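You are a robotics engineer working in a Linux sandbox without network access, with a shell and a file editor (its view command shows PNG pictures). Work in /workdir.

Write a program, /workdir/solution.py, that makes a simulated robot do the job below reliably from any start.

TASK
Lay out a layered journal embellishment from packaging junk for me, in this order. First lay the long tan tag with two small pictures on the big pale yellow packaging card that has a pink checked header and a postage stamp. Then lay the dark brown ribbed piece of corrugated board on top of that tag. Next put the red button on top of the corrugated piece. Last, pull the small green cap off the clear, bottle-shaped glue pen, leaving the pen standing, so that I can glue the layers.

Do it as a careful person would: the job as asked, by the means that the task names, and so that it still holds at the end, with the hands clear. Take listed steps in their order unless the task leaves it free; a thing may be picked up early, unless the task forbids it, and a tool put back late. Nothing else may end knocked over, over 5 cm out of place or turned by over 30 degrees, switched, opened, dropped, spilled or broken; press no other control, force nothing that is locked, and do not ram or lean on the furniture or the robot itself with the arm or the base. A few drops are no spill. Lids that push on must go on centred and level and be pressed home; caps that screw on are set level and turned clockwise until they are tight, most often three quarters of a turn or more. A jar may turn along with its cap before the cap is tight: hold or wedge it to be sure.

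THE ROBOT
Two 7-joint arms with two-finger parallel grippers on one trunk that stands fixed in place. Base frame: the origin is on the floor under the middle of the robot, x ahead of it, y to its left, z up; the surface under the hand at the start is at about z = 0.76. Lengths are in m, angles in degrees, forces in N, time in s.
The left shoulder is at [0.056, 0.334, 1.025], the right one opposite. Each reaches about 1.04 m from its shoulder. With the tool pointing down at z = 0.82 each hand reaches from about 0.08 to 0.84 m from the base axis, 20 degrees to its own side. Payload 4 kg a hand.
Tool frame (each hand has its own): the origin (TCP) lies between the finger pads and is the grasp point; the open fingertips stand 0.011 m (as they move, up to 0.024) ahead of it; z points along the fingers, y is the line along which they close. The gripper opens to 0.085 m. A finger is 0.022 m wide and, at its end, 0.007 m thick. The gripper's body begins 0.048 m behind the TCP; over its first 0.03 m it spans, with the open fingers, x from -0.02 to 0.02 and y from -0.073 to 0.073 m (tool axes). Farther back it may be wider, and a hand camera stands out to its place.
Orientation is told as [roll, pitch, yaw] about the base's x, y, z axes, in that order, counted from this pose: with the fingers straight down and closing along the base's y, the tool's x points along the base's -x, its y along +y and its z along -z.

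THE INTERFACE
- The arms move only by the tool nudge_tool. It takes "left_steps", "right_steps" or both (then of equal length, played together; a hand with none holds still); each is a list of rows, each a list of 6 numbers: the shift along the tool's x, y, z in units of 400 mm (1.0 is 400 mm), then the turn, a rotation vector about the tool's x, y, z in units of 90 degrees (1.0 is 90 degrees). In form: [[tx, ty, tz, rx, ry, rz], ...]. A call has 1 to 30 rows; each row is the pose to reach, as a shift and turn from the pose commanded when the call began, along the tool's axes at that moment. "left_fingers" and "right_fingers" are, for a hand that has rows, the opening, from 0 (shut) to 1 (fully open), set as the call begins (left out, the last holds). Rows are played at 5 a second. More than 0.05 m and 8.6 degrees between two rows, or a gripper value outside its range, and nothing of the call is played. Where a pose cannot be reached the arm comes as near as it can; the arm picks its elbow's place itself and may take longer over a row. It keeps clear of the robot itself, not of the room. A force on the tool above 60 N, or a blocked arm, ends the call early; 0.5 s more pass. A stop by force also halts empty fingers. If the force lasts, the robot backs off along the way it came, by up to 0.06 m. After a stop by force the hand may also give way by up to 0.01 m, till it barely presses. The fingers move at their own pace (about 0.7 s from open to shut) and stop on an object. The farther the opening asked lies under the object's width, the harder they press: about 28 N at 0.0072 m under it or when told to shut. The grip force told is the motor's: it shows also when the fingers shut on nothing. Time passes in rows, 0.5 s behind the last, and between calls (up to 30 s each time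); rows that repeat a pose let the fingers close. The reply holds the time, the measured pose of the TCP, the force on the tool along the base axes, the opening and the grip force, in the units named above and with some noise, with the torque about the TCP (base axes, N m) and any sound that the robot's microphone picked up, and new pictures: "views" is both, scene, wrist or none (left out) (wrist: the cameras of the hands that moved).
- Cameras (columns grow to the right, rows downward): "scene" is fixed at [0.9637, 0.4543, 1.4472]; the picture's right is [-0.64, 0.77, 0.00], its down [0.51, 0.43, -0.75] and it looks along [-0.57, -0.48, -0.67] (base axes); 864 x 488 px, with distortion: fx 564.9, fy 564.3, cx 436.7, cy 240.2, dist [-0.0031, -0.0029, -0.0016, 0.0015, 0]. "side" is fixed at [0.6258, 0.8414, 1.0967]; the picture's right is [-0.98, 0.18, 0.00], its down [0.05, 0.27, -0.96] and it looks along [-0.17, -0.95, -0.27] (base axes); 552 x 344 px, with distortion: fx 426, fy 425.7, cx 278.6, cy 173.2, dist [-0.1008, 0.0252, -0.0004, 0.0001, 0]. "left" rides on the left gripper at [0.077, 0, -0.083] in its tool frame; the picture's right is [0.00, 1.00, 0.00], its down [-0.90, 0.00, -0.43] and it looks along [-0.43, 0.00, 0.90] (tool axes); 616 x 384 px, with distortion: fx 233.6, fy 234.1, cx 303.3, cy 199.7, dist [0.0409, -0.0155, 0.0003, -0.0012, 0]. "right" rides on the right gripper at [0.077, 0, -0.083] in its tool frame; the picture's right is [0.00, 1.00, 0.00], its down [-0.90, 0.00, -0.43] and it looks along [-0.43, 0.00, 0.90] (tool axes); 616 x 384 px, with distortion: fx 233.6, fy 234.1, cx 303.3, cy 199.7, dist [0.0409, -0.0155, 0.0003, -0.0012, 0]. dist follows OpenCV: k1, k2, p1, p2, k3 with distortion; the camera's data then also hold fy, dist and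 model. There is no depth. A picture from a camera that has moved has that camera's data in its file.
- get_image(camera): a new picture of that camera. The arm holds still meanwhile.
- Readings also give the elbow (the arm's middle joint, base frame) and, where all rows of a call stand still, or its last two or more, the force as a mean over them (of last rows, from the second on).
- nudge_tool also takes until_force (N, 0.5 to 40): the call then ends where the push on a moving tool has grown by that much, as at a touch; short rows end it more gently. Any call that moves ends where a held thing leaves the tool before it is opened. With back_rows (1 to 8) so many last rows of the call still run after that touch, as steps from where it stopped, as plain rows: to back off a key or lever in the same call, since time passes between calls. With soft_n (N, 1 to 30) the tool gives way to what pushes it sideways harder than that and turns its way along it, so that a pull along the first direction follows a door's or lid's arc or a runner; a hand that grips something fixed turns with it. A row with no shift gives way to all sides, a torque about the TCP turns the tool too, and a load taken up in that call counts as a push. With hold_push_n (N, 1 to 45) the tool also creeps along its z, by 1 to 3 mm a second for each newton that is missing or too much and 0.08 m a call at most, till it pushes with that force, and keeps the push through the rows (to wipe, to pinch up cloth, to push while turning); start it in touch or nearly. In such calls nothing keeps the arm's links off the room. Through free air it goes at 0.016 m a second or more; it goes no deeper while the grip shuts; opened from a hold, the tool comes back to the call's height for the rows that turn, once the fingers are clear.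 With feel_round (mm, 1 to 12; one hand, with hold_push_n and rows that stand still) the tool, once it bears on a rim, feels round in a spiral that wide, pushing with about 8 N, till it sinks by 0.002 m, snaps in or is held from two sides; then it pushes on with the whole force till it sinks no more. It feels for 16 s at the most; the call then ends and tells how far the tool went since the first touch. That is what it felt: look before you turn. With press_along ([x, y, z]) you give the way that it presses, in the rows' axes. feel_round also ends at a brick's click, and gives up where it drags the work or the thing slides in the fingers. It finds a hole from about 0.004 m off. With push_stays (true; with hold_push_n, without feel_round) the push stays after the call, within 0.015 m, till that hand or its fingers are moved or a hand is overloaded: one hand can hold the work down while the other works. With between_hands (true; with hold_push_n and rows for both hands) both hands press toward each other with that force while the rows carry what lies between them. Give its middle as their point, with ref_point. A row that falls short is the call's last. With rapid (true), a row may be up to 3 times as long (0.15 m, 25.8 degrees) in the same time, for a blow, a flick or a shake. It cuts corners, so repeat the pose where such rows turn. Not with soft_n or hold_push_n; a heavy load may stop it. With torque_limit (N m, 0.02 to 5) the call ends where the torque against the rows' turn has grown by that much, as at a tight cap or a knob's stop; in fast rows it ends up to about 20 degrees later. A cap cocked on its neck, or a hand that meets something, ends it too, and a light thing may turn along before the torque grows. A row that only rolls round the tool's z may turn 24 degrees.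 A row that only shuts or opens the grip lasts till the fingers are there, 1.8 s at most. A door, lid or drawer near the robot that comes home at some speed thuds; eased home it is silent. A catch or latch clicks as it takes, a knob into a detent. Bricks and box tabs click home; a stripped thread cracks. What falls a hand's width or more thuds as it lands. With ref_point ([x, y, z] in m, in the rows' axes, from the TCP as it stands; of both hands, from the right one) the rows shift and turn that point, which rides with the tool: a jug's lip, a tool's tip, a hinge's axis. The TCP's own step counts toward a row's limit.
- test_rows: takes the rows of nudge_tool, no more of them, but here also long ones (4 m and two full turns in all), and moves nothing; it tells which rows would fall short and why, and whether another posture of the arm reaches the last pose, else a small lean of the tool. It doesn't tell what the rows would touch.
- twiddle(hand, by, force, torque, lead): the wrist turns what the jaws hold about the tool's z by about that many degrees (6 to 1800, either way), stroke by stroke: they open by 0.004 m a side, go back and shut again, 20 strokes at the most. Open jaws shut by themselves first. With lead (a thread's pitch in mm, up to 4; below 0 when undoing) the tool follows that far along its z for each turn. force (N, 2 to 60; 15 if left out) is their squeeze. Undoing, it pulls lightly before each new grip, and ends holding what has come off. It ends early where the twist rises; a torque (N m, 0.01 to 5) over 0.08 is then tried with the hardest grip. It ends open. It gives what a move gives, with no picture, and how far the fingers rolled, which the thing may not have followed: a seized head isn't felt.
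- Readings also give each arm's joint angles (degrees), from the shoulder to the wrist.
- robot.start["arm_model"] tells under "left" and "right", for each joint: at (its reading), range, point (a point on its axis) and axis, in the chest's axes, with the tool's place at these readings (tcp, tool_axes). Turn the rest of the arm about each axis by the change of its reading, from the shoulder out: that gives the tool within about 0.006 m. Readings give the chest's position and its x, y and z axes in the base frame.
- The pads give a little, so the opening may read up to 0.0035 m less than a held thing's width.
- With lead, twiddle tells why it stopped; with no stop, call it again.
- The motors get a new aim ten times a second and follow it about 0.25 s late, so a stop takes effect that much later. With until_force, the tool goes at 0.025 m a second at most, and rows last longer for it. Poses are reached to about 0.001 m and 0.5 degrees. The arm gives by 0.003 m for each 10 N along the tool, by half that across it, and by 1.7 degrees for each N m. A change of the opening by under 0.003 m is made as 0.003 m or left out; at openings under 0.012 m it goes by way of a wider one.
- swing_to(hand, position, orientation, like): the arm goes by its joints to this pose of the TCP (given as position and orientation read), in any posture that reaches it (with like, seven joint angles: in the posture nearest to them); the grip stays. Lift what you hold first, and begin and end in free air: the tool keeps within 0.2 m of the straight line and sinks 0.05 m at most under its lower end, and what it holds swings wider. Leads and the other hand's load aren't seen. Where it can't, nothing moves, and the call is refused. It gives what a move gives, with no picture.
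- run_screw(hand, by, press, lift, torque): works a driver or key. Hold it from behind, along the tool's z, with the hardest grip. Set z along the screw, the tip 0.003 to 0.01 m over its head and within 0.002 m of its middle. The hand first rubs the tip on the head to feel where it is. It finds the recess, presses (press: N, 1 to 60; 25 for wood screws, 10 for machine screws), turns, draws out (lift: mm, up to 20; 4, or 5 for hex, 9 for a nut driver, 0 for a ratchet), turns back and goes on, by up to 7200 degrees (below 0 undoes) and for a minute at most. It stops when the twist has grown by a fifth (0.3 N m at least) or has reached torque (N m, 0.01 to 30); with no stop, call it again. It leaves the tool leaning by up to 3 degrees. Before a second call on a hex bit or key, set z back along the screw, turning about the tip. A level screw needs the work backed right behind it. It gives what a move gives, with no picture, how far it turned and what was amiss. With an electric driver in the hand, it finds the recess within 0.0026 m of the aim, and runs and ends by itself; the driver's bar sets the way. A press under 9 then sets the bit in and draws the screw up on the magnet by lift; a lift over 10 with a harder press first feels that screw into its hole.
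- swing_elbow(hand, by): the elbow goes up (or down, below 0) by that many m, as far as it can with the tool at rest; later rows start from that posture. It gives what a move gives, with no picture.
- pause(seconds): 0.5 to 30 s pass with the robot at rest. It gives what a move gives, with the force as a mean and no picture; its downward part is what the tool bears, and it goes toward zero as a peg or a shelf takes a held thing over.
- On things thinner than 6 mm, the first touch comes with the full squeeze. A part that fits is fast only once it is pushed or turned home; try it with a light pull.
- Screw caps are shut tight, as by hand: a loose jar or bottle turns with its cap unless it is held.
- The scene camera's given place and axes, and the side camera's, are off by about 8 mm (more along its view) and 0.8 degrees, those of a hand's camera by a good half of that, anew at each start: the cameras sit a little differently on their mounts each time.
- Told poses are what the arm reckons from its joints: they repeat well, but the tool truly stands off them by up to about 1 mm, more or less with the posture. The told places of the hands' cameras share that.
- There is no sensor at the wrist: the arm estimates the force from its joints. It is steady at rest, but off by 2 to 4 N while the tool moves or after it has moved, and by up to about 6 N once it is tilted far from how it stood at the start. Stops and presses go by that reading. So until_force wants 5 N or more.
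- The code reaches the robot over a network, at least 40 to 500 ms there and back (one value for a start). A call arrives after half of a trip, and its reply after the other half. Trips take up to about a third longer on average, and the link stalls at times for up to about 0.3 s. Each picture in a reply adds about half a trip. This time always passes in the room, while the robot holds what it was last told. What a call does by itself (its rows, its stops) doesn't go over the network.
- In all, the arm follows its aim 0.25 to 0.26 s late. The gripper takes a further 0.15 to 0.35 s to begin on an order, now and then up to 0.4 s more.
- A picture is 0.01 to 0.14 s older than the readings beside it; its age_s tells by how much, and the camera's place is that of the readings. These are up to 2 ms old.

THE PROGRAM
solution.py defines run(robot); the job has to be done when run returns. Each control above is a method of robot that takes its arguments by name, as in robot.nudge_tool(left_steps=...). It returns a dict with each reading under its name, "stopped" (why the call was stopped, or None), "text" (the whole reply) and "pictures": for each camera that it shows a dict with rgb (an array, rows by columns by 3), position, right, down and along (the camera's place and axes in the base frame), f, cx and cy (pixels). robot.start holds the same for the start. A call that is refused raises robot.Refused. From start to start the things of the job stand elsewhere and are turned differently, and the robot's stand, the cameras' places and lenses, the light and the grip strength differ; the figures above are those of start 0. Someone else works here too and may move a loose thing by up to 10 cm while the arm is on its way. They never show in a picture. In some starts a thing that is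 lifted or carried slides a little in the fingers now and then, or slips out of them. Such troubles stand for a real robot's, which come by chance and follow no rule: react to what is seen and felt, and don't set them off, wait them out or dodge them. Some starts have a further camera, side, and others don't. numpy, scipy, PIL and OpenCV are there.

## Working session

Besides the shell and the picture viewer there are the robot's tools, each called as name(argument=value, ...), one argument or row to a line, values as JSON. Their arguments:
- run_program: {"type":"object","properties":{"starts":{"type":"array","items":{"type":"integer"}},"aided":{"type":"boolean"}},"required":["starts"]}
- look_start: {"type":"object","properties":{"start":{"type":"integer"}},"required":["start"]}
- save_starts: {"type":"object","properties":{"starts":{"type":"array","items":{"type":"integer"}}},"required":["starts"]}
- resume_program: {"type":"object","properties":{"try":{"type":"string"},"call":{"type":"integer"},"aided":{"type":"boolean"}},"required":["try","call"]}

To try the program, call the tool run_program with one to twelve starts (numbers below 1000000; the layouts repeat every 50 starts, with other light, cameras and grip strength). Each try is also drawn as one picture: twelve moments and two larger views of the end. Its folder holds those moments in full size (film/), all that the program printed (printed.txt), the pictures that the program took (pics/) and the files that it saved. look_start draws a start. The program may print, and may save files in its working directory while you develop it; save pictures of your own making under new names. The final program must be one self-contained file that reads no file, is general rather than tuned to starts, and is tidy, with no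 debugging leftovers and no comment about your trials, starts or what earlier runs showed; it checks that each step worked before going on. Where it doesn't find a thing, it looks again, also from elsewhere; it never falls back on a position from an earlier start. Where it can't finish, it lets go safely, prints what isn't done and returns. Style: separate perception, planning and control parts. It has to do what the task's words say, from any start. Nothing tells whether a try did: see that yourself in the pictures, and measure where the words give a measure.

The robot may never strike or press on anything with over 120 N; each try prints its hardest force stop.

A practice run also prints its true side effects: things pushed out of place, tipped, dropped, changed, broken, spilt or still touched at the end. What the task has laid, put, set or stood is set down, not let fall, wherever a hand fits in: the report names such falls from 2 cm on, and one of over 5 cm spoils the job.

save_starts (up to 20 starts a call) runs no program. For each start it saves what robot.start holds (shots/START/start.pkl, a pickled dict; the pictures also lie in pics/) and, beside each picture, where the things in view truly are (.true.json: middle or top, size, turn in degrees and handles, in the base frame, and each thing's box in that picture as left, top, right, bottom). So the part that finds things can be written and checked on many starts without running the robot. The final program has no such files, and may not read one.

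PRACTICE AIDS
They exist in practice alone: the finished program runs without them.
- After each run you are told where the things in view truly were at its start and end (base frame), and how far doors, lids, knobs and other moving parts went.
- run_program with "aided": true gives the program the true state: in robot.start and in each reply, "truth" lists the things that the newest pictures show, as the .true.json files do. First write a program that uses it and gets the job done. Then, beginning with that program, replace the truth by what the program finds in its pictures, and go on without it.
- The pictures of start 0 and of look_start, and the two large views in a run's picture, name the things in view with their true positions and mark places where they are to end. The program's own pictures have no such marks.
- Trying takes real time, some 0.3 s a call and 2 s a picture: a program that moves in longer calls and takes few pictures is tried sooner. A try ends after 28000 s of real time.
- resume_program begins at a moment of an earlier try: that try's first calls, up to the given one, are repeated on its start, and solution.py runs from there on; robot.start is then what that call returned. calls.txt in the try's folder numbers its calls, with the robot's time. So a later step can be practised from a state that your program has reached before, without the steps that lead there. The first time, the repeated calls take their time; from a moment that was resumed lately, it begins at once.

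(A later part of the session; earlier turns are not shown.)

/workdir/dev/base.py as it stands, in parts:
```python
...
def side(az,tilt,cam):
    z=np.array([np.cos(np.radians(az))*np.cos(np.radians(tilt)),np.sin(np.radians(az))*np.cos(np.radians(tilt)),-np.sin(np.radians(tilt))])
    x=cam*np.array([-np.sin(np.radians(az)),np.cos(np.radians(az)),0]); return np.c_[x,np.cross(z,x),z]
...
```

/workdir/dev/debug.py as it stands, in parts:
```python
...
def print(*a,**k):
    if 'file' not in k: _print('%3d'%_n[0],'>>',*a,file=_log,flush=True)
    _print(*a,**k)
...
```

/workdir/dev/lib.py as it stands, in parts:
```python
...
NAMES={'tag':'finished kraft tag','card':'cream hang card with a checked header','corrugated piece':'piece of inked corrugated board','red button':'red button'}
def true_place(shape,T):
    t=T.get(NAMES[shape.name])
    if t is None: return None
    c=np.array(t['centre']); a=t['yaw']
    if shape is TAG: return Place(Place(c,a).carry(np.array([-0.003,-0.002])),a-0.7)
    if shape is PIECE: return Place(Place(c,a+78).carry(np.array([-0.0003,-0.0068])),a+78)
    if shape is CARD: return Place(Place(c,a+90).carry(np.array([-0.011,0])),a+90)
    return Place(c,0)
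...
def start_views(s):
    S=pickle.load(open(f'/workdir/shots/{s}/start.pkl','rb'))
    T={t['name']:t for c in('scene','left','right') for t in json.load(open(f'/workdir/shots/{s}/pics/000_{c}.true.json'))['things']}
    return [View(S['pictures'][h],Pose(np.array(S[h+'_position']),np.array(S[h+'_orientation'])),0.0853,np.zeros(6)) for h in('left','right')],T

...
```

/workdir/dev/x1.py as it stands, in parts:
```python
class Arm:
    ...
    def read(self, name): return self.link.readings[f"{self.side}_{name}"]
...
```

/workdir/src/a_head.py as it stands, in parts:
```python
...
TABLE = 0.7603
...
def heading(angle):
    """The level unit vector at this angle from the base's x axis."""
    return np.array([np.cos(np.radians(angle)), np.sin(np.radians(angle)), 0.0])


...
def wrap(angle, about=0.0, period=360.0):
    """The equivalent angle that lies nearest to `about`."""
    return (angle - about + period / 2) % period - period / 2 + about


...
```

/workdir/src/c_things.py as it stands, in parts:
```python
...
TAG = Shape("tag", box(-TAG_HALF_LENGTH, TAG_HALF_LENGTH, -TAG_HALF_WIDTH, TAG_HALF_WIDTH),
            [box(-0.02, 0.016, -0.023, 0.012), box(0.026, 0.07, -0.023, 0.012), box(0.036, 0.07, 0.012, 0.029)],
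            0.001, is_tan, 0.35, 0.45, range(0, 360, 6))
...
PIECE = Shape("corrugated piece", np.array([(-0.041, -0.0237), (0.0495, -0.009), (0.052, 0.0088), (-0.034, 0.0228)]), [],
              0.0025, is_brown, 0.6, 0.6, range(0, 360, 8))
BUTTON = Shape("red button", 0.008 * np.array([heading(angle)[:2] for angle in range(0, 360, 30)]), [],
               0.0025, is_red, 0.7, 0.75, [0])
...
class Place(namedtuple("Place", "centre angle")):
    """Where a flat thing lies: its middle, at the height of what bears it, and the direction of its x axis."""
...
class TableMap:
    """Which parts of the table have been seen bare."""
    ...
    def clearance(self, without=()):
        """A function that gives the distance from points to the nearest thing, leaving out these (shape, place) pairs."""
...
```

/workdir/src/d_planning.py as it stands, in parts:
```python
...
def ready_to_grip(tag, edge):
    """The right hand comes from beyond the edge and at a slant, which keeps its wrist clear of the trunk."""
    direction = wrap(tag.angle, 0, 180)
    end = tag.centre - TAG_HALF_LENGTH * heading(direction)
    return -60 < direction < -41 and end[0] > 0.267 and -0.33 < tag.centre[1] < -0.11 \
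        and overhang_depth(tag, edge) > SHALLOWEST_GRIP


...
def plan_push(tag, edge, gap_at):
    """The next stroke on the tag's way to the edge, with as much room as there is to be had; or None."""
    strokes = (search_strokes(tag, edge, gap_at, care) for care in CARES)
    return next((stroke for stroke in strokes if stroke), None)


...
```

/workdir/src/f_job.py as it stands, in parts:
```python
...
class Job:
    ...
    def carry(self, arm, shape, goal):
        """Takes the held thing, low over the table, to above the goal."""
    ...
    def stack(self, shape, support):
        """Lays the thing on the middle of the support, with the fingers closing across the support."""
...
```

```bash
cd /workdir && nproc && cat > dev/t_loop.py <<'E'
exec(open('/workdir/dev/lib.py').read())
from multiprocessing import Pool
def world(s):
    views,T=start_views(s%30); edge=T[NAMES['card']]['centre'][0]-0.377; cy=T[NAMES['card']]['centre'][1]
    M=TableMap(edge); P=M.origin+np.stack(np.meshgrid(np.arange(M.bare.shape[0]),np.arange(M.bare.shape[1]),indexing='ij'),-1)*M.CELL
    M.bare=(P[...,0]<edge+0.31)&(np.abs(P[...,1])<0.55)&~((P[...,0]>edge+0.27)&(P[...,1]>cy-0.07))
    b=np.uint8(M.bare)
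    for sh in(PIECE,BUTTON):
        cv2.fillPoly(b,[np.int32((true_place(sh,T).carry(sh.outline)[:,1::-1]-M.origin[::-1])/M.CELL)],0)
    cv2.circle(b,tuple(int(x) for x in ((np.array([edge+0.165,cy+0.125])-M.origin)/M.CELL)[::-1]),4,0,-1)
    M.bare=b>0; return edge,M.clearance(),true_place(TAG,T)
def one(s):
    rng=np.random.default_rng(s); edge,gap,tag=world(s)
    if s>=30:
        for _ in range(100):
            t2=Place(tag.centre+rng.uniform(0.04,0.1)*heading(rng.uniform(0,360)),tag.angle+rng.uniform(-25,25))
            c=t2.carry(np.array([(x*0.071,y*0.031) for x in np.linspace(-1,1,9) for y in(-1,0,1)]))
            if c[:,0].min()>edge+0.005 and gap(c).min()>0.004: tag=t2; break
    line='%2d d=%.3f y=%.2f a=%4.0f '%(s,tag.centre[0]-edge,tag.centre[1],wrap(tag.angle,0,180)); t=time.process_time(); st=None
    for k in range(14):
        if ready_to_grip(tag,edge): line+='ready'; break
        st=plan_push(tag,edge,gap,st) if HYST else plan_push(tag,edge,gap)
        if st is None: line+='NONE'; k=99; break
        e=st.course[-1]; turn=e[2]-st.course[0,2]; n=len(st.course)-1
        tag=Place(np.r_[e[:2]+rng.normal(0,0.002+0.0001*n,2),TABLE],tag.angle+turn+rng.normal(0,1.3))
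        line+='[%s%s %d %+d] '%(st.side[0],'S' if st.opening<0.05 else 'L',6*n,turn)
    return k,line+' %.0fs'%(time.process_time()-t)
import inspect
HYST=len(inspect.signature(plan_push).parameters)>3
if __name__=='__main__':
    cv2.setNumThreads(1)
    with Pool() as p: R=p.map(one,range(int(sys.argv[1])),1)
    print(np.bincount([min(k,14) for k,_ in R]))
    for k,l in R:
        if k>=5: print(l)
E
time OMP_NUM_THREADS=1 OPENBLAS_NUM_THREADS=1 python3 dev/t_loop.py 120
```

```text
2
[ 0  4 55 36  8  5  4  4  0  0  1  0  1  0  2]
17 d=0.036 y=-0.35 a= -76 [rS 66 +0] [rS 42 +0] [rL 162 +61] [rL 156 +59] [rL 114 +85] ready 8s
18 d=0.064 y=-0.12 a=  28 [rL 18 -6] [rL 30 -11] [rL 66 -25] [rL 12 -9] [rL 24 -18] [rL 36 -27] [rL 12 -4] [rL 102 -76] [rL 30 -22] [rL 162 -61] [rL 84 +0] [rS 96 +0] ready 22s
34 d=0.168 y=-0.15 a=  18 [rL 30 +11] [rS 84 +0] [rL 6 -2] [rL 30 -22] [rL 12 -9] [rL 126 -47] ready 2s
35 d=0.147 y=-0.17 a=  11 [rL 120 -90] [rL 24 +0] [rS 66 +0] [rS 72 +0] [rL 36 +27] ready 4s
36 d=0.051 y=0.07 a=  79 [rS 60 +0] [rS 54 +0] [lL 42 +31] [lL 102 +76] [rL 114 +0] [rL 144 -54] ready 8s
38 d=0.211 y=-0.10 a=  84 [rS 96 +0] [rS 84 +0] [rS 24 +0] [rS 18 +0] [rS 48 +0] [rL 36 +0] [rL 72 +27] [rS 84 +0] [rL 6 +0] [rL 24 +18] ready 9s
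40 d=0.089 y=-0.25 a= -13 [rS 42 +0] [rL 6 -2] [rL 18 +13] [rL 108 +0] [rL 12 -4] [rL 12 -4] [rL 48 -36] ready 2s
48 d=0.106 y=-0.09 a=   8 [rL 12 -9] [rL 30 +0] [rS 78 +0] [rL 162 +0] [rL 60 -45] [rL 96 +0] [rS 72 +0] ready 22s
58 d=0.241 y=-0.18 a= -65 NONE 0s
62 d=0.108 y=-0.21 a=   3 [rS 60 +0] [rL 78 +0] [rL 12 -9] [rL 6 +4] [rL 144 +0] [rL 126 -47] [rS 90 +0] ready 3s
68 d=0.251 y=-0.22 a=  82 [rS 96 +0] [rS 24 +0] [rL 30 -11] [rL 108 +0] [rL 18 +6] [rL 72 +54] ready 11s
78 d=0.113 y=-0.15 a=   9 [rS 48 +0] [rS 12 +0] [rL 60 +0] [rL 84 -63] [rL 120 +0] [rS 54 +0] ready 21s
87 d=0.200 y=-0.47 a=  -2 [rL 42 +0] [rL 12 +9] [rL 138 +52] [rL 12 -9] [rL 6 +0] [rL 156 -59] [rL 96 -36] ready 4s
88 d=0.196 y=-0.18 a= -37 [rL 54 +40] [rL 90 +0] [rL 12 -9] [rL 120 -45] [rL 174 +0] ready 1s
103 d=0.080 y=-0.18 a= -60 [rL 48 +0] [rS 6 +0] [rS 6 +0] [rL 6 +0] [rL 24 +18] ready 2s
107 d=0.101 y=-0.35 a=  88 [rL 30 +22] [rS 72 +0] [rS 24 +0] [rL 30 +22] [rS 84 +0] ready 4s
113 d=0.256 y=-0.12 a= -87 NONE 1s
real	2m0.464s
user	3m49.479s
sys	0m2.889s
```

```bash
cd /workdir && head -40 dev/e1.py dev/e2.py dev/e3.py | cut -c1-200; for i in 001 002 003; do ls -d runs/${i}_*; tail -n 25 runs/${i}_*/printed.txt | cut -c1-170; done
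```

```text
==> dev/e1.py <==
def run(robot):
    g=Rig(robot)
    print(type(robot.start['truth']), str(robot.start['truth'])[:600])
    print([m for m in dir(robot) if not m.startswith('_')])
    # close view of tag
    g.go('right',[0.383,-0.174,0.83],rpy(0,0,-24)); g.pic('right'); print(g.last['text']); print(g.last.keys())
    g.go('right',[0.383,-0.174,0.785],rpy(0,0,-24)); g.pic('right')
    g.go('right',[0.383,-0.174,0.83],rpy(0,0,-24))
    g.go('right',[0.45,-0.35,0.83],rpy(0,0,0))
    for w in [0.085,0.075,0.065,0.05,0.035,0.02,0.012,0.0]:
        g.go('right',[0.45,-0.35,0.795],rpy(0,0,0),f=w,hold=4)
        g.pic('right')
        r=g.go('right',[0.45,-0.35,0.76],rpy(0,0,0),step=0.002,until_force=5)
        if w==0.085: print(r['text'])
        g.r=robot.pause(seconds=0.5); g.show('right')
    g.go('right',[0.45,-0.35,0.95],rpy(0,0,0),f=0.085)
    g.go('left',[0.406,0.082,0.83],rpy(0,0,-67)); g.pic('left')
    g.go('left',[0.406,0.082,0.79],rpy(0,0,-67)); g.pic('left')
    g.go('left',[0.518,0.261,0.80],rpy(0,0,0)); g.pic('left')
    g.go('left',[0.6,0.145,0.9],rpy(0,0,0)); g.pic('left')
    g.go('left',[0.66,0.1,0.9],rpy(0,-45,-40)); g.pic('left')
    r=robot.test_rows(left_steps=g.rows('left',[0.836,0.032,0.87],rpy(0,0,0))); print(r)
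    r=robot.test_rows(left_steps=g.rows('left',[0.836,0.032,0.87],rpy(0,-45,-20))); print(r['text'])
    g.pic('scene'); g.pic('side')

==> dev/e2.py <==
def pick(g,h,xy,yaw,w0,w,wc,name):
    R=rpy(0,0,yaw)
    g.go(h,[*xy,0.83],R,f=w0)
    g.go(h,[*xy,0.76+ext(w0)+0.008],R,hold=1)
    g.go(h,[*xy,0.76],R,step=0.002,until_force=5)
    z=g.pose(h)[0][2]-ext(w0)
    g.go(h,[*xy,z+ext(w)+0.0005],R,hold=2)
    g.pic(h)
    g.grip(h,wc,6)
    g.pic(h); tell(g,name)
    g.go(h,[*xy,0.83],R,step=0.01)
    g.pic(h); tell(g,name); g.pic('side')
def put(g,h,xy,R,w,w1,name,top):
    g.go(h,[*xy,0.83],R)
    g.pic(h); tell(g,name)
    g.go(h,[*xy,top+ext(w)+0.008],R,hold=1)
    g.go(h,[*xy,0.76],R,step=0.002,until_force=5)
    g.pic(h); tell(g,name)
    g.grip(h,w1,5)
    g.go(h,[*xy,0.85],R,step=0.02)
    g.pic(h); tell(g,name)
def run(robot):
    g=Rig(robot)
    pick(g,'right',[0.383,-0.174],-24,0.078,0.065,0.060,TAG)
    put(g,'right',[0.64,0.142],rpy(0,0,5),0.065,0.075,TAG,0.762)
    g.go('right',[0.4,-0.25,0.95],rpy(0,0,0))
    pick(g,'left',[0.406,0.082],-80,0.06,0.037,0.028,RIB)
    put(g,'left',[0.64,0.142],rpy(0,0,5),0.037,0.05,RIB,0.765)
    pick(g,'left',[0.518,0.261],0,0.035,0.016,0.009,BUT)
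    put(g,'left',[0.64,0.142],rpy(0,0,5),0.016,0.024,BUT,0.769)
    g.pic('side')

==> dev/e3.py <==
def trial(g,h,name,dyaw,w0,w,wc,pitch,press,back=0.0):
    x=brief(g,h,name)
    for k in range(2):
        xy=np.array(x['centre'][:2]); yaw=(x['yaw']+dyaw+90)%180-90
        R=rot([0,0,1],yaw)@rpy(0,pitch,0)
        s,c=np.sin(np.radians(abs(pitch))),np.cos(np.radians(pitch))
        def tcp(z,w):
            tip=np.array([*xy,z]); return tip-R@np.array([0.011*np.sign(-pitch)*(1 if pitch else 0),0,ext(w)])
        p=tcp(0.76,w)
        g.go(h,p+[0,0,0.02],R,f=w0,hold=1)
        x=brief(g,h,name)
    print('TRIAL',name,w0,wc,pitch,press)
    g.go(h,p+[0,0,0.005],R,hold=1)
    g.go(h,p-[0,0,0.01],R,step=0.002,until_force=5)
    z=g.pose(h)[0][2]+(ext(w)-ext(w0))*c
    p[2]=z-press
    g.go(h,p,R,hold=1)
    g.grip(h,wc,5)
    brief(g,h,name)
    g.go(h,p+[0,0,0.02],R,step=0.005)
    brief(g,h,name)
    g.go(h,p+[0,0.03,0.02],R); g.go(h,p+[0,0,0.02],R)
    brief(g,h,name)
    g.go(h,p-[0,0,0.01],R,step=0.002,until_force=5)
    g.grip(h,w0,4)
    g.go(h,p+[0,0,0.04],R,step=0.02)
def run(robot):
    g=Rig(robot)
    trial(g,'right',TAG,0,0.076,0.065,0.062,0,0.001)
    trial(g,'right',TAG,0,0.076,0.065,0.058,0,0.001)
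    trial(g,'right',TAG,0,0.076,0.065,0.062,-25,0.001)
    g.pic('side')
    g.go('right',[0.4,-0.25,0.95],rpy(0,0,0))
    trial(g,'left',RIB,78,0.055,0.037,0.033,0,0.001)
    trial(g,'left',RIB,78,0.055,0.037,0.028,0,0.002)
    trial(g,'left',RIB,78,0.055,0.037,0.033,-15,0.001)
    g.pic('side')
runs/003_start0
t26.5 right [0.4506, -0.3509, 0.7774] [0.0, 0.1, 0.0] F [-1.9, 0.3, 2.5] w 0.0655 0.0 stopped in row 11 (right hand): the force on the tool changed by as much as was aske
t27.7 right [0.4507, -0.3509, 0.7774] [0.0, 0.1, 0.0] F [-1.9, 0.1, 2.4] w 0.0655 0.6 
t29.6 right [0.4498, -0.3491, 0.7949] [0.0, 0.1, 0.0] F [-0.7, 0.0, 0.9] w 0.0505 0.0 
t32.8 right [0.4498, -0.3498, 0.7809] [0.0, 0.1, 0.0] F [-0.4, -0.8, 1.5] w 0.0505 0.2 stopped in row 9 (right hand): the force on the tool changed by as much as was aske
t34.1 right [0.4499, -0.3498, 0.781] [0.0, 0.1, 0.0] F [-0.4, -0.7, 1.1] w 0.0505 0.0 
t36.0 right [0.4495, -0.3503, 0.7947] [0.0, 0.1, 0.0] F [0.3, -0.4, -0.6] w 0.0355 0.0 
t38.8 right [0.4501, -0.35, 0.7828] [0.0, 0.1, 0.0] F [-0.6, 0.0, 1.0] w 0.0355 0.0 stopped in row 8 (right hand): the force on the tool changed by as much as was asked; 
t40.1 right [0.4502, -0.3501, 0.7828] [0.0, 0.1, 0.0] F [-0.5, -0.2, 0.5] w 0.0355 0.1 
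t41.9 right [0.45, -0.3499, 0.7953] [0.4, -0.3, 0.0] F [-0.2, -0.2, -0.3] w 0.0205 0.0 
t44.6 right [0.4493, -0.35, 0.784] [-0.1, -0.2, 0.0] F [-0.6, 0.2, 1.2] w 0.0205 0.1 stopped in row 8 (right hand): the force on the tool changed by as much as was asked;
t46.1 right [0.4493, -0.35, 0.7841] [-0.1, -0.2, 0.0] F [-0.7, 0.4, 0.7] w 0.0205 0.0 
t47.9 right [0.4501, -0.3496, 0.795] [-0.1, -0.2, 0.0] F [-0.5, -0.1, -0.4] w 0.0115 0.0 
t50.7 right [0.4501, -0.3496, 0.7843] [-0.1, -0.2, 0.0] F [-0.9, -0.1, 1.7] w 0.0115 0.1 stopped in row 8 (right hand): the force on the tool changed by as much as was as
t52.1 right [0.4503, -0.3497, 0.7843] [-0.1, -0.2, 0.0] F [-0.9, -0.1, 1.2] w 0.0115 0.0 
t53.8 right [0.4497, -0.3499, 0.7948] [0.3, 0.1, 0.0] F [-0.3, -1.0, 0.0] w 0.0 22.7 
t56.5 right [0.4506, -0.3505, 0.7839] [0.3, 0.1, 0.0] F [-0.9, 0.3, 1.2] w 0.0 22.5 stopped in row 8 (right hand): the force on the tool changed by as much as was asked; 
t57.8 right [0.4505, -0.3505, 0.7839] [0.3, 0.1, 0.0] F [-1.0, 0.3, 1.0] w 0.0 22.6 
t59.7 right [0.4493, -0.3487, 0.9499] [-0.2, -0.1, 0.0] F [-1.1, -0.8, 0.5] w 0.0853 0.1 
t62.5 left [0.4057, 0.0817, 0.8301] [-0.2, 0.2, -67.0] F [1.4, 0.9, 1.0] w 0.0853 0.0 
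t64.1 left [0.4063, 0.0823, 0.79] [0.3, 0.0, -66.7] F [1.3, -1.1, 0.5] w 0.0853 0.0 
t67.1 left [0.5181, 0.2603, 0.7994] [-0.3, 0.0, -0.1] F [0.6, 0.0, 1.3] w 0.0853 0.2 
t69.3 left [0.5998, 0.1443, 0.8994] [-0.1, 0.1, -0.3] F [2.4, 0.8, 0.5] w 0.0853 0.1 
t72.6 left [0.6605, 0.1003, 0.9] [0.2, -45.0, -39.9] F [1.0, 0.6, -1.5] w 0.0853 0.1 
{'stopped': None, 'text': 'left hand would fall short: row 6, 7, 8 (row 6: the arm is stretched; short by 0.005 m and 1.0 degrees; no clear posture reaches the last pose 
every row is in reachls: cannot access 'runs/001_*': No such file or directory
tail: cannot open 'runs/001_*/printed.txt' for reading: No such file or directory
ls: cannot access 'runs/002_*': No such file or directory
tail: cannot open 'runs/002_*/printed.txt' for reading: No such file or directory
```

```bash
cd /workdir && grep -n -i "drag\|hold_push" dev/*.py | cut -c1-200; sed -n 1,40p dev/e4.py | cut -c1-170; sed -n 1,30p dev/e5.py | cut -c1-170; ls runs
```

```text
dev/e4.py:13:    g.go(h,g.pose(h)[0],R,hold=3,hold_push_n=6)
dev/e4.py:15:    g.go(h,p1+[0.1,0,0],rpy(0,0,psi+90),step=0.01,hold_push_n=6)
dev/e4.py:17:    g.go(h,p1,rpy(0,0,psi+90),step=0.01,hold_push_n=6)
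dev/e5.py:15:        settle(g,h,0.045,90); print('DRAG',F)
dev/e5.py:16:        g.go(h,g.pose(h)[0],hold=4,hold_push_n=F)
dev/e5.py:17:        g.go(h,g.pose(h)[0]+[0,d,0],step=0.004,hold_push_n=F); brief(g,h,TAG)
dev/e5.py:22:    g.go(h,g.pose(h)[0],hold=3,hold_push_n=3)
dev/e5.py:24:        p=np.array([p[0],p[1],g.pose(h)[0][2]]); g.go(h,p,rpy(0,0,a),step=0.01,hold_push_n=3); brief(g,h,TAG)
dev/e6.py:3:def drag(g,h,w,F,step,pitch=0,roll=0,dy=90,along=0,dist=0.05):
dev/e6.py:13:    g.go(h,g.pose(h)[0],hold=4,hold_push_n=F); F0=np.array(g.r[h+'_wrist_force'])
dev/e6.py:15:    g.go(h,p0+d*dist,step=step,hold_push_n=F); c1,a1=tag(g); p1=g.pose(h)[0]
dev/e6.py:22:        drag(g,h,0.04,F,step)
dev/e6.py:24:        drag(g,h,0.0,F,0.01)
dev/e6.py:25:        drag(g,h,0.04,F,0.01,pitch=-25)
dev/e6.py:26:        drag(g,h,0.04,F,0.01,pitch=-25,dy=0)
dev/e6.py:27:        drag(g,h,0.0,F,0.01,roll=25)
dev/e6.py:28:        drag(g,h,0.08,F,0.01)
dev/e6.py:30:        drag(g,h,0.0,4,0.01,along=al,dist=0.01)
dev/e7.py:17:        g.go(h,g.pose(h)[0],hold=4,hold_push_n=F,push_stays=True); F0=np.array(g.r[h+'_wrist_force'])
dev/e7.py:18:        g.go(h,g.pose(h)[0]+d*dist,step=step,hold_push_n=F,push_stays=True)
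def run(robot):
    g=Rig(robot); h='right'; edge=0.30
    g.go('left',[0.5,0.35,1.0],rpy(0,0,0))
    x=brief(g,h,TAG); w=0.045
    for k in range(2):
        c=np.array([*x['centre'][:2],0.76]); a=x['yaw']
        p=c+0.015*u(a)+Z*ext(w); R=rpy(0,0,a+90)
        g.go(h,p+Z*0.015,R,f=w,hold=1)
        x=brief(g,h,TAG)
    g.go(h,p-Z*0.005,R,step=0.002,until_force=5)
    z=g.pose(h)[0][2]
    psi=-60; c1=np.array([edge+0.02,-0.2,0]); p1=c1+0.015*u(psi); p1[2]=z
    g.go(h,g.pose(h)[0],R,hold=3,hold_push_n=6)
    p1[2]=g.pose(h)[0][2]
    g.go(h,p1+[0.1,0,0],rpy(0,0,psi+90),step=0.01,hold_push_n=6)
    brief(g,h,TAG); p1[2]=g.pose(h)[0][2]
    g.go(h,p1,rpy(0,0,psi+90),step=0.01,hold_push_n=6)
    print('want',c1); brief(g,h,TAG)
    g.go(h,p1+Z*0.06,step=0.02); x=brief(g,h,TAG); joints(g,h)
    c=np.array([*x['centre'][:2],0.761]); a=x['yaw']
    R=side(a,20,-1); w=0.035
    tip=c-u(a)*(0.076-0.02)
    p=tip-R[:,2]*ext(w)
    g.go(h,p-R[:,2]*0.04+Z*0.05,R,f=w); joints(g,h)
    g.go(h,p-R[:,2]*0.04,R,step=0.02); joints(g,h); g.pic(h)
    g.go(h,p,R,step=0.01,hold=1); joints(g,h); g.pic(h); g.pic('scene'); g.pic('side')
def settle(g,h,w,dy):
    x=brief(g,h,TAG)
    for k in range(3):
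        c=np.array([*x['centre'][:2],0.76]); a=(x['yaw']+dy+90)%180-90
        p=c+Z*ext(w); R=rpy(0,0,a)
        g.go(h,p+Z*0.012,R,f=w,hold=1)
        x=brief(g,h,TAG)
        if np.linalg.norm(np.array(x['centre'][:2])-c[:2])<0.002: break
    g.go(h,p-Z*0.005,R,step=0.002,until_force=5)
    return a
def run(robot):
    g=Rig(robot); h='right'; edge=0.35
    g.go('left',[0.5,0.35,1.0],rpy(0,0,0))
    for F,d in ((2,-0.04),(12,0.04)):
        settle(g,h,0.045,90); print('DRAG',F)
        g.go(h,g.pose(h)[0],hold=4,hold_push_n=F)
        g.go(h,g.pose(h)[0]+[0,d,0],step=0.004,hold_push_n=F); brief(g,h,TAG)
        g.go(h,g.pose(h)[0]+Z*0.03)
    print('STRADDLE')
    a=settle(g,h,0.08,0); p=g.pose(h)[0]; p[2]+=ext(0.068)-ext(0.08)-0.0005
    g.go(h,p,hold=4,f=0.0675); brief(g,h,TAG)
    g.go(h,g.pose(h)[0],hold=3,hold_push_n=3)
    def push(p,a):
        p=np.array([p[0],p[1],g.pose(h)[0][2]]); g.go(h,p,rpy(0,0,a),step=0.01,hold_push_n=3); brief(g,h,TAG)
    push(p,0); push(p+[0,0.1,0],0); push(p+[0.0,0.1,0],-50)
    q=p+[0,0.1,0]; push(q+u(220)*(q[0]-edge-0.027)/np.cos(np.radians(40)),-50)
    g.go(h,g.pose(h)[0]+Z*0.001,f=0.08,hold=3)
    g.go(h,g.pose(h)[0]+Z*0.06,step=0.02); x=brief(g,h,TAG); joints(g,h)
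003_start0
004_start0
005_start0
006_start0
007_start1
008_start9
009_start9
010_start11
011_start11
012_start4
013_start4
014_start0
014_start1
014_start2
014_start3
014_start5
014_start6
015_start4
016_start4
017_start4
018_start0
018_start4
019_start0
019_start1
019_start2
019_start3
020_start2
021_start2
022_start0
022_start2
022_start5
022_start6
023_start10
023_start3
023_start6
023_start7
023_start8
023_start9
```

```bash
cd /workdir && cat dev/e6.py dev/e7.py | cut -c1-190; for r in 009_start9 010_start11 011_start11; do echo $r; grep -v "^t[0-9]" runs/$r/printed.txt | cut -c1-170 | head -30; done
```

```text
def tag(g):
    x=thing(g.r,TAG); return np.array([*x['centre'][:2],0.76]),x['yaw']
def drag(g,h,w,F,step,pitch=0,roll=0,dy=90,along=0,dist=0.05):
    for k in range(3):
        c,a=tag(g); yaw=(a+dy+90)%180-90
        R=rot(Z,yaw)@rpy(roll,pitch,0)
        low=np.array([0.011*np.sign(-pitch),(w/2+0.007)*np.sign(-roll),ext(w)])
        p=c+along*u(a)-R@low
        g.go(h,p+Z*0.012,R,f=w,hold=2)
        if np.linalg.norm(tag(g)[0]-c)<0.002: break
    g.go(h,p-Z*0.005,R,step=0.002,until_force=5)
    zt=(g.pose(h)[0]+R@low)[2]
    g.go(h,g.pose(h)[0],hold=4,hold_push_n=F); F0=np.array(g.r[h+'_wrist_force'])
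    d=np.array([0,1. if c[1]<-0.25 else -1.,0]); p0=g.pose(h)[0]; c0,a0=tag(g); t0=g.r['time_s']
    g.go(h,p0+d*dist,step=step,hold_push_n=F); c1,a1=tag(g); p1=g.pose(h)[0]
    print('w%.3f F%g step%.3f pitch%d roll%d along%.2f: touch %.4f ratio %.2f side %.3f turn %d  F0'%(w,F,step,pitch,roll,along,zt,(c1-c0)@d/((p1-p0)@d),(c1-c0)[0],a1-a0),F0,g.r[h+'_wrist_fo
    g.go(h,g.pose(h)[0]+Z*0.02)
def run(robot):
    g=Rig(robot); h='right'; g.quiet=True
    g.go('left',[0.5,0.35,1.0],rpy(0,0,0))
    for F,step in ((1,0.01),(3,0.002),(3,0.03),(8,0.002),(8,0.03),(15,0.004),(15,0.03),(25,0.01)):
        drag(g,h,0.04,F,step)
    for F in (3,12):
        drag(g,h,0.0,F,0.01)
        drag(g,h,0.04,F,0.01,pitch=-25)
        drag(g,h,0.04,F,0.01,pitch=-25,dy=0)
        drag(g,h,0.0,F,0.01,roll=25)
        drag(g,h,0.08,F,0.01)
    for al in (-0.06,-0.03,0.03,0.05,0.068):
        drag(g,h,0.0,4,0.01,along=al,dist=0.01)
def tag(g):
    x=thing(g.r,TAG); return np.array([*x['centre'][:2],0.76]),x['yaw']
def push(g,h,w,F,step,pitch=0,dy=90,dist=0.06,holdpush=True):
    for k in range(3):
        c,a=tag(g); yaw=(a+dy+90)%180-90
        d=u(a+90); d*=np.sign(d[0])*(1 if c[0]<0.47 else -1)
        R=rot(Z,yaw)@rpy(0,pitch*np.sign(u(yaw)@d),0)
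        low=np.array([0.011*np.sign(-pitch*np.sign(u(yaw)@d)),0,ext(w)])
        p=c-d*(0.0325+0.017)-R@low
        if dy==0: p=c-d*(0.0325+0.014+w/2)-R@low if w<0.07 else c-R@low
        g.go(h,p+Z*0.012,R,f=w,hold=2)
        if np.linalg.norm(tag(g)[0]-c)<0.002: break
    g.go(h,p-Z*0.005,R,step=0.002,until_force=5)
    zt=(g.pose(h)[0]+R@low)[2]
    p0=g.pose(h)[0]; c0,a0=tag(g)
    if holdpush:
        g.go(h,g.pose(h)[0],hold=4,hold_push_n=F,push_stays=True); F0=np.array(g.r[h+'_wrist_force'])
        g.go(h,g.pose(h)[0]+d*dist,step=step,hold_push_n=F,push_stays=True)
    else:
        g.go(h,g.pose(h)[0]-Z*0.0003*(F-2),hold=2); F0=np.array(g.r[h+'_wrist_force'])
        g.go(h,g.pose(h)[0]+d*dist,step=step)
    c1,a1=tag(g); p1=g.pose(h)[0]
    print('w%.3f F%g step%.3f pitch%d dy%d hp%d: touch %.4f end %.4f moved %.3f of %.3f turn %d  F0'%(w,F,step,pitch,dy,holdpush,zt,(p1+R@low)[2],(c1-c0)@d,((p1-p0)@d),a1-a0),F0,g.r[h+'_wris
    g.go(h,g.pose(h)[0]+Z*0.02)
def run(robot):
    g=Rig(robot); h='right'; g.quiet=True
    g.go('left',[0.5,0.35,1.0],rpy(0,0,0))
    for hp in (True,False):
      for F,step in ((4,0.004),(9,0.004),(9,0.015)):
        push(g,h,0.06,F,step,holdpush=hp)
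    for F,step in ((8,0.006),):
        push(g,h,0.06,F,step,pitch=-20,holdpush=False)
        push(g,h,0.06,F,step,pitch=20,holdpush=False)
        push(g,h,0.0,F,step,dy=0,holdpush=False)
        push(g,h,0.08,F,step,dy=0,holdpush=False)
009_start9
w0.060 F4 step0.004 pitch0 dy90 hp1: touch 0.7604 end 0.7604 moved 0.054 of 0.060 turn 0  F0 [0.4 0.3 3.9] [-1.1, 0.6, 4.1] None
w0.060 F9 step0.004 pitch0 dy90 hp1: touch 0.7605 end 0.7603 moved 0.049 of 0.056 turn 0  F0 [-1.4 -0.8  9.5] [5.6, -1.2, 10.6] None
w0.060 F9 step0.015 pitch0 dy90 hp1: touch 0.7605 end 0.7599 moved 0.052 of 0.058 turn -1  F0 [-2.8  0.6  9.2] [-6.3, 1.9, 10.9] None
w0.060 F4 step0.004 pitch0 dy90 hp0: touch 0.7606 end 0.7606 moved 0.053 of 0.060 turn 1  F0 [-0.1 -0.5  2. ] [3.7, 0.3, 2.4] None
w0.060 F9 step0.004 pitch0 dy90 hp0: touch 0.7603 end 0.7602 moved 0.052 of 0.058 turn -1  F0 [-0.8 -0.4  5.5] [-3.6, -0.4, 6.2] None
w0.060 F9 step0.015 pitch0 dy90 hp0: touch 0.7603 end 0.7606 moved 0.052 of 0.059 turn 1  F0 [-0.1  0.   4.5] [4.6, 1.1, 5.9] None
w0.060 F8 step0.006 pitch-20 dy90 hp0: touch 0.7605 end 0.7602 moved 0.051 of 0.059 turn -12  F0 [-0.4  0.3  3.9] [-1.5, -1.8, 6.2] None
w0.060 F8 step0.006 pitch20 dy90 hp0: touch 0.7606 end 0.7604 moved 0.040 of 0.058 turn 0  F0 [-0.7  0.4  4.4] [4.4, -0.8, 4.8] None
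w0.000 F8 step0.006 pitch0 dy0 hp0: touch 0.7603 end 0.7609 moved 0.030 of 0.054 turn 0  F0 [0.1 0.4 4.5] [-0.4, 2.0, 6.2] None
w0.080 F8 step0.006 pitch0 dy0 hp0: touch 0.7845 end 0.7827 moved 0.000 of 0.060 turn 0  F0 [ 1.4 -0.9 -0.4] [1.4, 0.8, -0.9] None
010_start11
want [ 0.4263 -0.1699  0.76  ] 87.0
pushed    ([0.429, -0.167, 0.761], -92.0, 0, [0.76, 0.763]) | tcp [0.4695, -0.1728, 0.7754] F [2.9, 0.3, 3.0] w 0.0704 0.3 
want [ 0.4231 -0.0806  0.76  ] 18.0
pushed    ([0.427, -0.168, 0.761], -92.0, 0, [0.76, 0.763]) | tcp [0.422, -0.2545, 0.8005] F [-1.2, 0.8, -0.9] w 0.0405 0.0 
want [ 0.3715 -0.1727  0.76  ] -68.0
pushed    ([0.374, -0.178, 0.761], -67.0, 0, [0.76, 0.763]) | tcp [0.4119, -0.1568, 0.7753] F [2.4, 0.7, 2.3] w 0.0704 1.1 
want [ 0.3251 -0.1805  0.76  ] -67.0
pushed    ([0.329, -0.187, 0.761], -67.0, 0, [0.76, 0.763]) | tcp [0.3657, -0.1639, 0.7755] F [1.2, -1.6, 2.1] w 0.0704 1.2 
011_start11
want [ 0.4263 -0.1747  0.76  ] -45.0
pushed    ([0.436, -0.181, 0.761], -45.0, 0, [0.76, 0.763]) | tcp [0.4573, -0.1439, 0.7755] F [1.6, 1.7, 1.8] w 0.0704 0.7 
want [ 0.3261 -0.2346  0.76  ] -44.0
pushed    ([0.343, -0.247, 0.761], -43.0, 0, [0.76, 0.763]) | tcp [0.3569, -0.2032, 0.7755] F [1.9, 1.7, 2.9] w 0.0707 0.9 
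    q [82.5, 60.6, -14.7, 122.5, 49.9, 78.2, 79.4] [0.1131, 0.0319, 1.2329]
    q [83.1, 69.7, -13.3, 118.9, 52.9, 74.3, 75.3] [0.1131, 0.06, 1.1721]
before    ([0.342, -0.248, 0.761], -43.0, 0, [0.76, 0.763]) | tcp [0.2498, -0.1789, 0.7623] F [0.4, 1.1, -0.3] w 0.0304 0.0 
    q [81.1, 70.2, -10.2, 122.7, 56.9, 70.5, 73.7] [0.1271, 0.06, 1.168]
in        ([0.342, -0.248, 0.761], -43.0, 0, [0.76, 0.763]) | tcp [0.2749, -0.2024, 0.7615] F [-0.1, 1.0, -0.4] w 0.0304 0.0 
loose     ([0.342, -0.248, 0.761], -43.0, 0, [0.76, 0.763]) | tcp [0.2752, -0.2025, 0.7626] F [-1.3, 1.9, 3.0] w 0.0128 1.4 
raised    ([0.348, -0.253, 0.782], -43.0, 17, [0.759, 0.804]) | tcp [0.2823, -0.2085, 0.8133] F [0.2, -0.5, 0.3] w 0.0124 0.0 
shut      ([0.349, -0.254, 0.784], -43.0, 19, [0.759, 0.81]) | tcp [0.2822, -0.2084, 0.8132] F [0.5, -1.0, 0.1] w 0.0009 19.1 
lifted    ([0.348, -0.253, 0.792], -43.0, 23, [0.763, 0.821]) | tcp [0.2821, -0.2079, 0.8247] F [0.9, 0.1, -2.1] w 0.0009 19.8 
front     ([0.511, 0.14, 0.797], 5.0, 23, [0.768, 0.826]) | tcp [0.4297, 0.1227, 0.8286] F [0.3, 0.1, 1.2] w 0.0009 19.7 
    q [76.3, 59.4, -4.3, 107.2, 101.9, 70.2, 105.0] [0.1511, 0.0199, 1.24]
over      ([0.67, 0.154, 0.797], 5.0, 23, [0.768, 0.826]) | tcp [0.589, 0.1368, 0.8288] F [0.3, 1.0, 0.6] w 0.0009 19.6 
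    q [62.6, 62.1, 2.0, 93.4, 112.3, 56.7, 113.4] [0.2359, -0.0021, 1.2222]
down      ([0.671, 0.154, 0.789], 5.0, 21, [0.762, 0.816]) | tcp [0.5884, 0.1379, 0.8183] F [0.1, -0.5, 1.8] w 0.0009 19.5 
open      ([0.669, 0.154, 0.784], 5.0, 16, [0.762, 0.807]) | tcp [0.5884, 0.1378, 0.818] F [0.0, -0.4, 1.9] w 0.0201 0.0 
lowered   ([0.668, 0.152, 0.771], 6.0, 6, [0.762, 0.779]) | tcp [0.588, 0.1371, 0.7928] F [1.3, -0.6, -0.3] w 0.0201 0.0 
back      ([0.667, 0.152, 0.763], 6.0, 1, [0.761, 0.766]) | tcp [0.5793, 0.1361, 0.793] F [0.6, 0.7, 0.5] w 0.0201 0.1 
back      ([0.667, 0.152, 0.763], 6.0, 1, [0.761, 0.766]) | tcp [0.5719, 0.136, 0.7928] F [1.4, 0.9, -0.5] w 0.0201 0.2 
back      ([0.667, 0.152, 0.763], 6.0, 1, [0.761, 0.766]) | tcp [0.5638, 0.1348, 0.7931] F [0.1, -0.3, -0.3] w 0.0201 0.1 
back      ([0.667, 0.152, 0.763], 6.0, 1, [0.761, 0.766]) | tcp [0.5557, 0.134, 0.7923] F [0.6, 0.3, 0.3] w 0.0201 0.0 
want [0.6591 0.1434 0.7635] 5.0
end       ([0.667, 0.152, 0.763], 6.0, 1, [0.761, 0.766]) | tcp [0.5358, 0.1322, 0.8425] F [0.4, 0.3, 0.3] w 0.0201 0.1 
```

```bash
cd /workdir && grep -v "^t[0-9]" runs/008_start9/printed.txt | cut -c1-130 | head -30
```

```text
w0.040 F1 step0.010 pitch0 roll0 along0.00: touch 0.7614 ratio 0.26 side 0.000 turn 0  F0 [ 0.3  0.4 -0.1] [0.5, -2.0, 2.5] dt 1.7
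w0.040 F3 step0.002 pitch0 roll0 along0.00: touch 0.7614 ratio 0.44 side 0.001 turn -1  F0 [-0.7 -0.5  3.2] [0.2, -0.9, 2.7] dt 5.
w0.040 F3 step0.030 pitch0 roll0 along0.00: touch 0.7612 ratio 0.34 side 0.002 turn 0  F0 [-0.4  0.8  4.6] [-0.9, 1.5, 5.1] dt 1.2
w0.040 F8 step0.002 pitch0 roll0 along0.00: touch 0.7613 ratio 0.65 side 0.000 turn -1  F0 [-1.8 -0.9  8.7] [1.0, -3.1, 8.0] dt 5.
w0.040 F8 step0.030 pitch0 roll0 along0.00: touch 0.7612 ratio 0.52 side 0.002 turn 1  F0 [-1.  -0.2  8.2] [-0.7, 3.3, 9.3] dt 1.1
w0.040 F15 step0.004 pitch0 roll0 along0.00: touch 0.7613 ratio 0.45 side 0.002 turn 1  F0 [-3.3 -1.4 15.1] [0.0, 1.4, 14.7] dt 4.
w0.040 F15 step0.030 pitch0 roll0 along0.00: touch 0.7611 ratio 0.84 side 0.001 turn -1  F0 [-1.8  1.7 13.9] [-0.4, -2.3, 1.0] dt 
w0.040 F25 step0.010 pitch0 roll0 along0.00: touch 0.7614 ratio 0.86 side 0.002 turn 0  F0 [-4.3 -1.9 25.2] [1.0, -0.3, -0.2] dt 1
w0.000 F3 step0.010 pitch0 roll0 along0.00: touch 0.7609 ratio 0.42 side 0.000 turn 1  F0 [ 0.5 -0.9  2. ] [0.1, -0.8, 2.4] dt 1.7
w0.040 F3 step0.010 pitch-25 roll0 along0.00: touch 0.7612 ratio 0.50 side 0.000 turn 1  F0 [ 1.1 -1.   3.7] [0.6, 1.3, 4.6] dt 1.
w0.040 F3 step0.010 pitch-25 roll0 along0.00: touch 0.7613 ratio 0.75 side 0.001 turn 0  F0 [-1.1  0.6  2.6] [-2.0, -5.6, 13.3] dt
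w0.000 F3 step0.010 pitch0 roll25 along0.00: touch 0.7597 ratio 0.78 side 0.001 turn 0  F0 [ 1.4 -1.9  2.3] [1.8, 7.9, 13.4] dt 1.
w0.080 F3 step0.010 pitch0 roll0 along0.00: touch 0.7612 ratio 0.70 side 0.000 turn 1  F0 [0.9 0.3 2.7] [1.0, -1.8, 4.4] dt 1.7
w0.000 F12 step0.010 pitch0 roll0 along0.00: touch 0.7610 ratio 0.79 side 0.002 turn 0  F0 [-0.6 -0.5 12.1] [1.4, 4.9, 11.6] dt 2.
w0.040 F12 step0.010 pitch-25 roll0 along0.00: touch 0.7613 ratio 0.72 side 0.004 turn -2  F0 [-1.8 -0.5 11.9] [1.1, -4.6, 10.8] d
w0.040 F12 step0.010 pitch-25 roll0 along0.00: touch 0.7612 ratio 0.85 side 0.000 turn 1  F0 [-0.4 -4.3 10.5] [2.9, 9.2, 24.6] dt 
w0.000 F12 step0.010 pitch0 roll25 along0.00: touch 0.7594 ratio 0.79 side 0.002 turn 0  F0 [ 0.1 -3.1 11.6] [2.5, -2.9, 1.8] dt 1
w0.080 F12 step0.010 pitch0 roll0 along0.00: touch 0.7612 ratio 0.98 side 0.001 turn 0  F0 [-1.1  0.  11.8] [1.1, 0.5, 0.1] dt 1.8
w0.000 F4 step0.010 pitch0 roll0 along-0.06: touch 0.7609 ratio 0.70 side 0.000 turn 1  F0 [2.5 1.2 3. ] [-0.1, -1.3, 4.4] dt 1.1
w0.000 F4 step0.010 pitch0 roll0 along-0.03: touch 0.7609 ratio 0.74 side 0.000 turn 0  F0 [-0.2 -0.5  4.5] [0.5, -0.3, 3.3] dt 1.
w0.000 F4 step0.010 pitch0 roll0 along0.03: touch 0.7608 ratio 0.95 side 0.001 turn 0  F0 [-0.9  0.1  4.4] [0.7, 3.5, 2.0] dt 1.1
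w0.000 F4 step0.010 pitch0 roll0 along0.05: touch 0.7626 ratio 0.52 side 0.001 turn 0  F0 [-0.4  0.7  4.6] [1.0, 0.1, -0.6] dt 1.2
w0.000 F4 step0.010 pitch0 roll0 along0.07: touch 0.7626 ratio 0.85 side 0.001 turn 0  F0 [-0.2 -1.2  3.5] [0.1, -2.9, 5.1] dt 1.1
```

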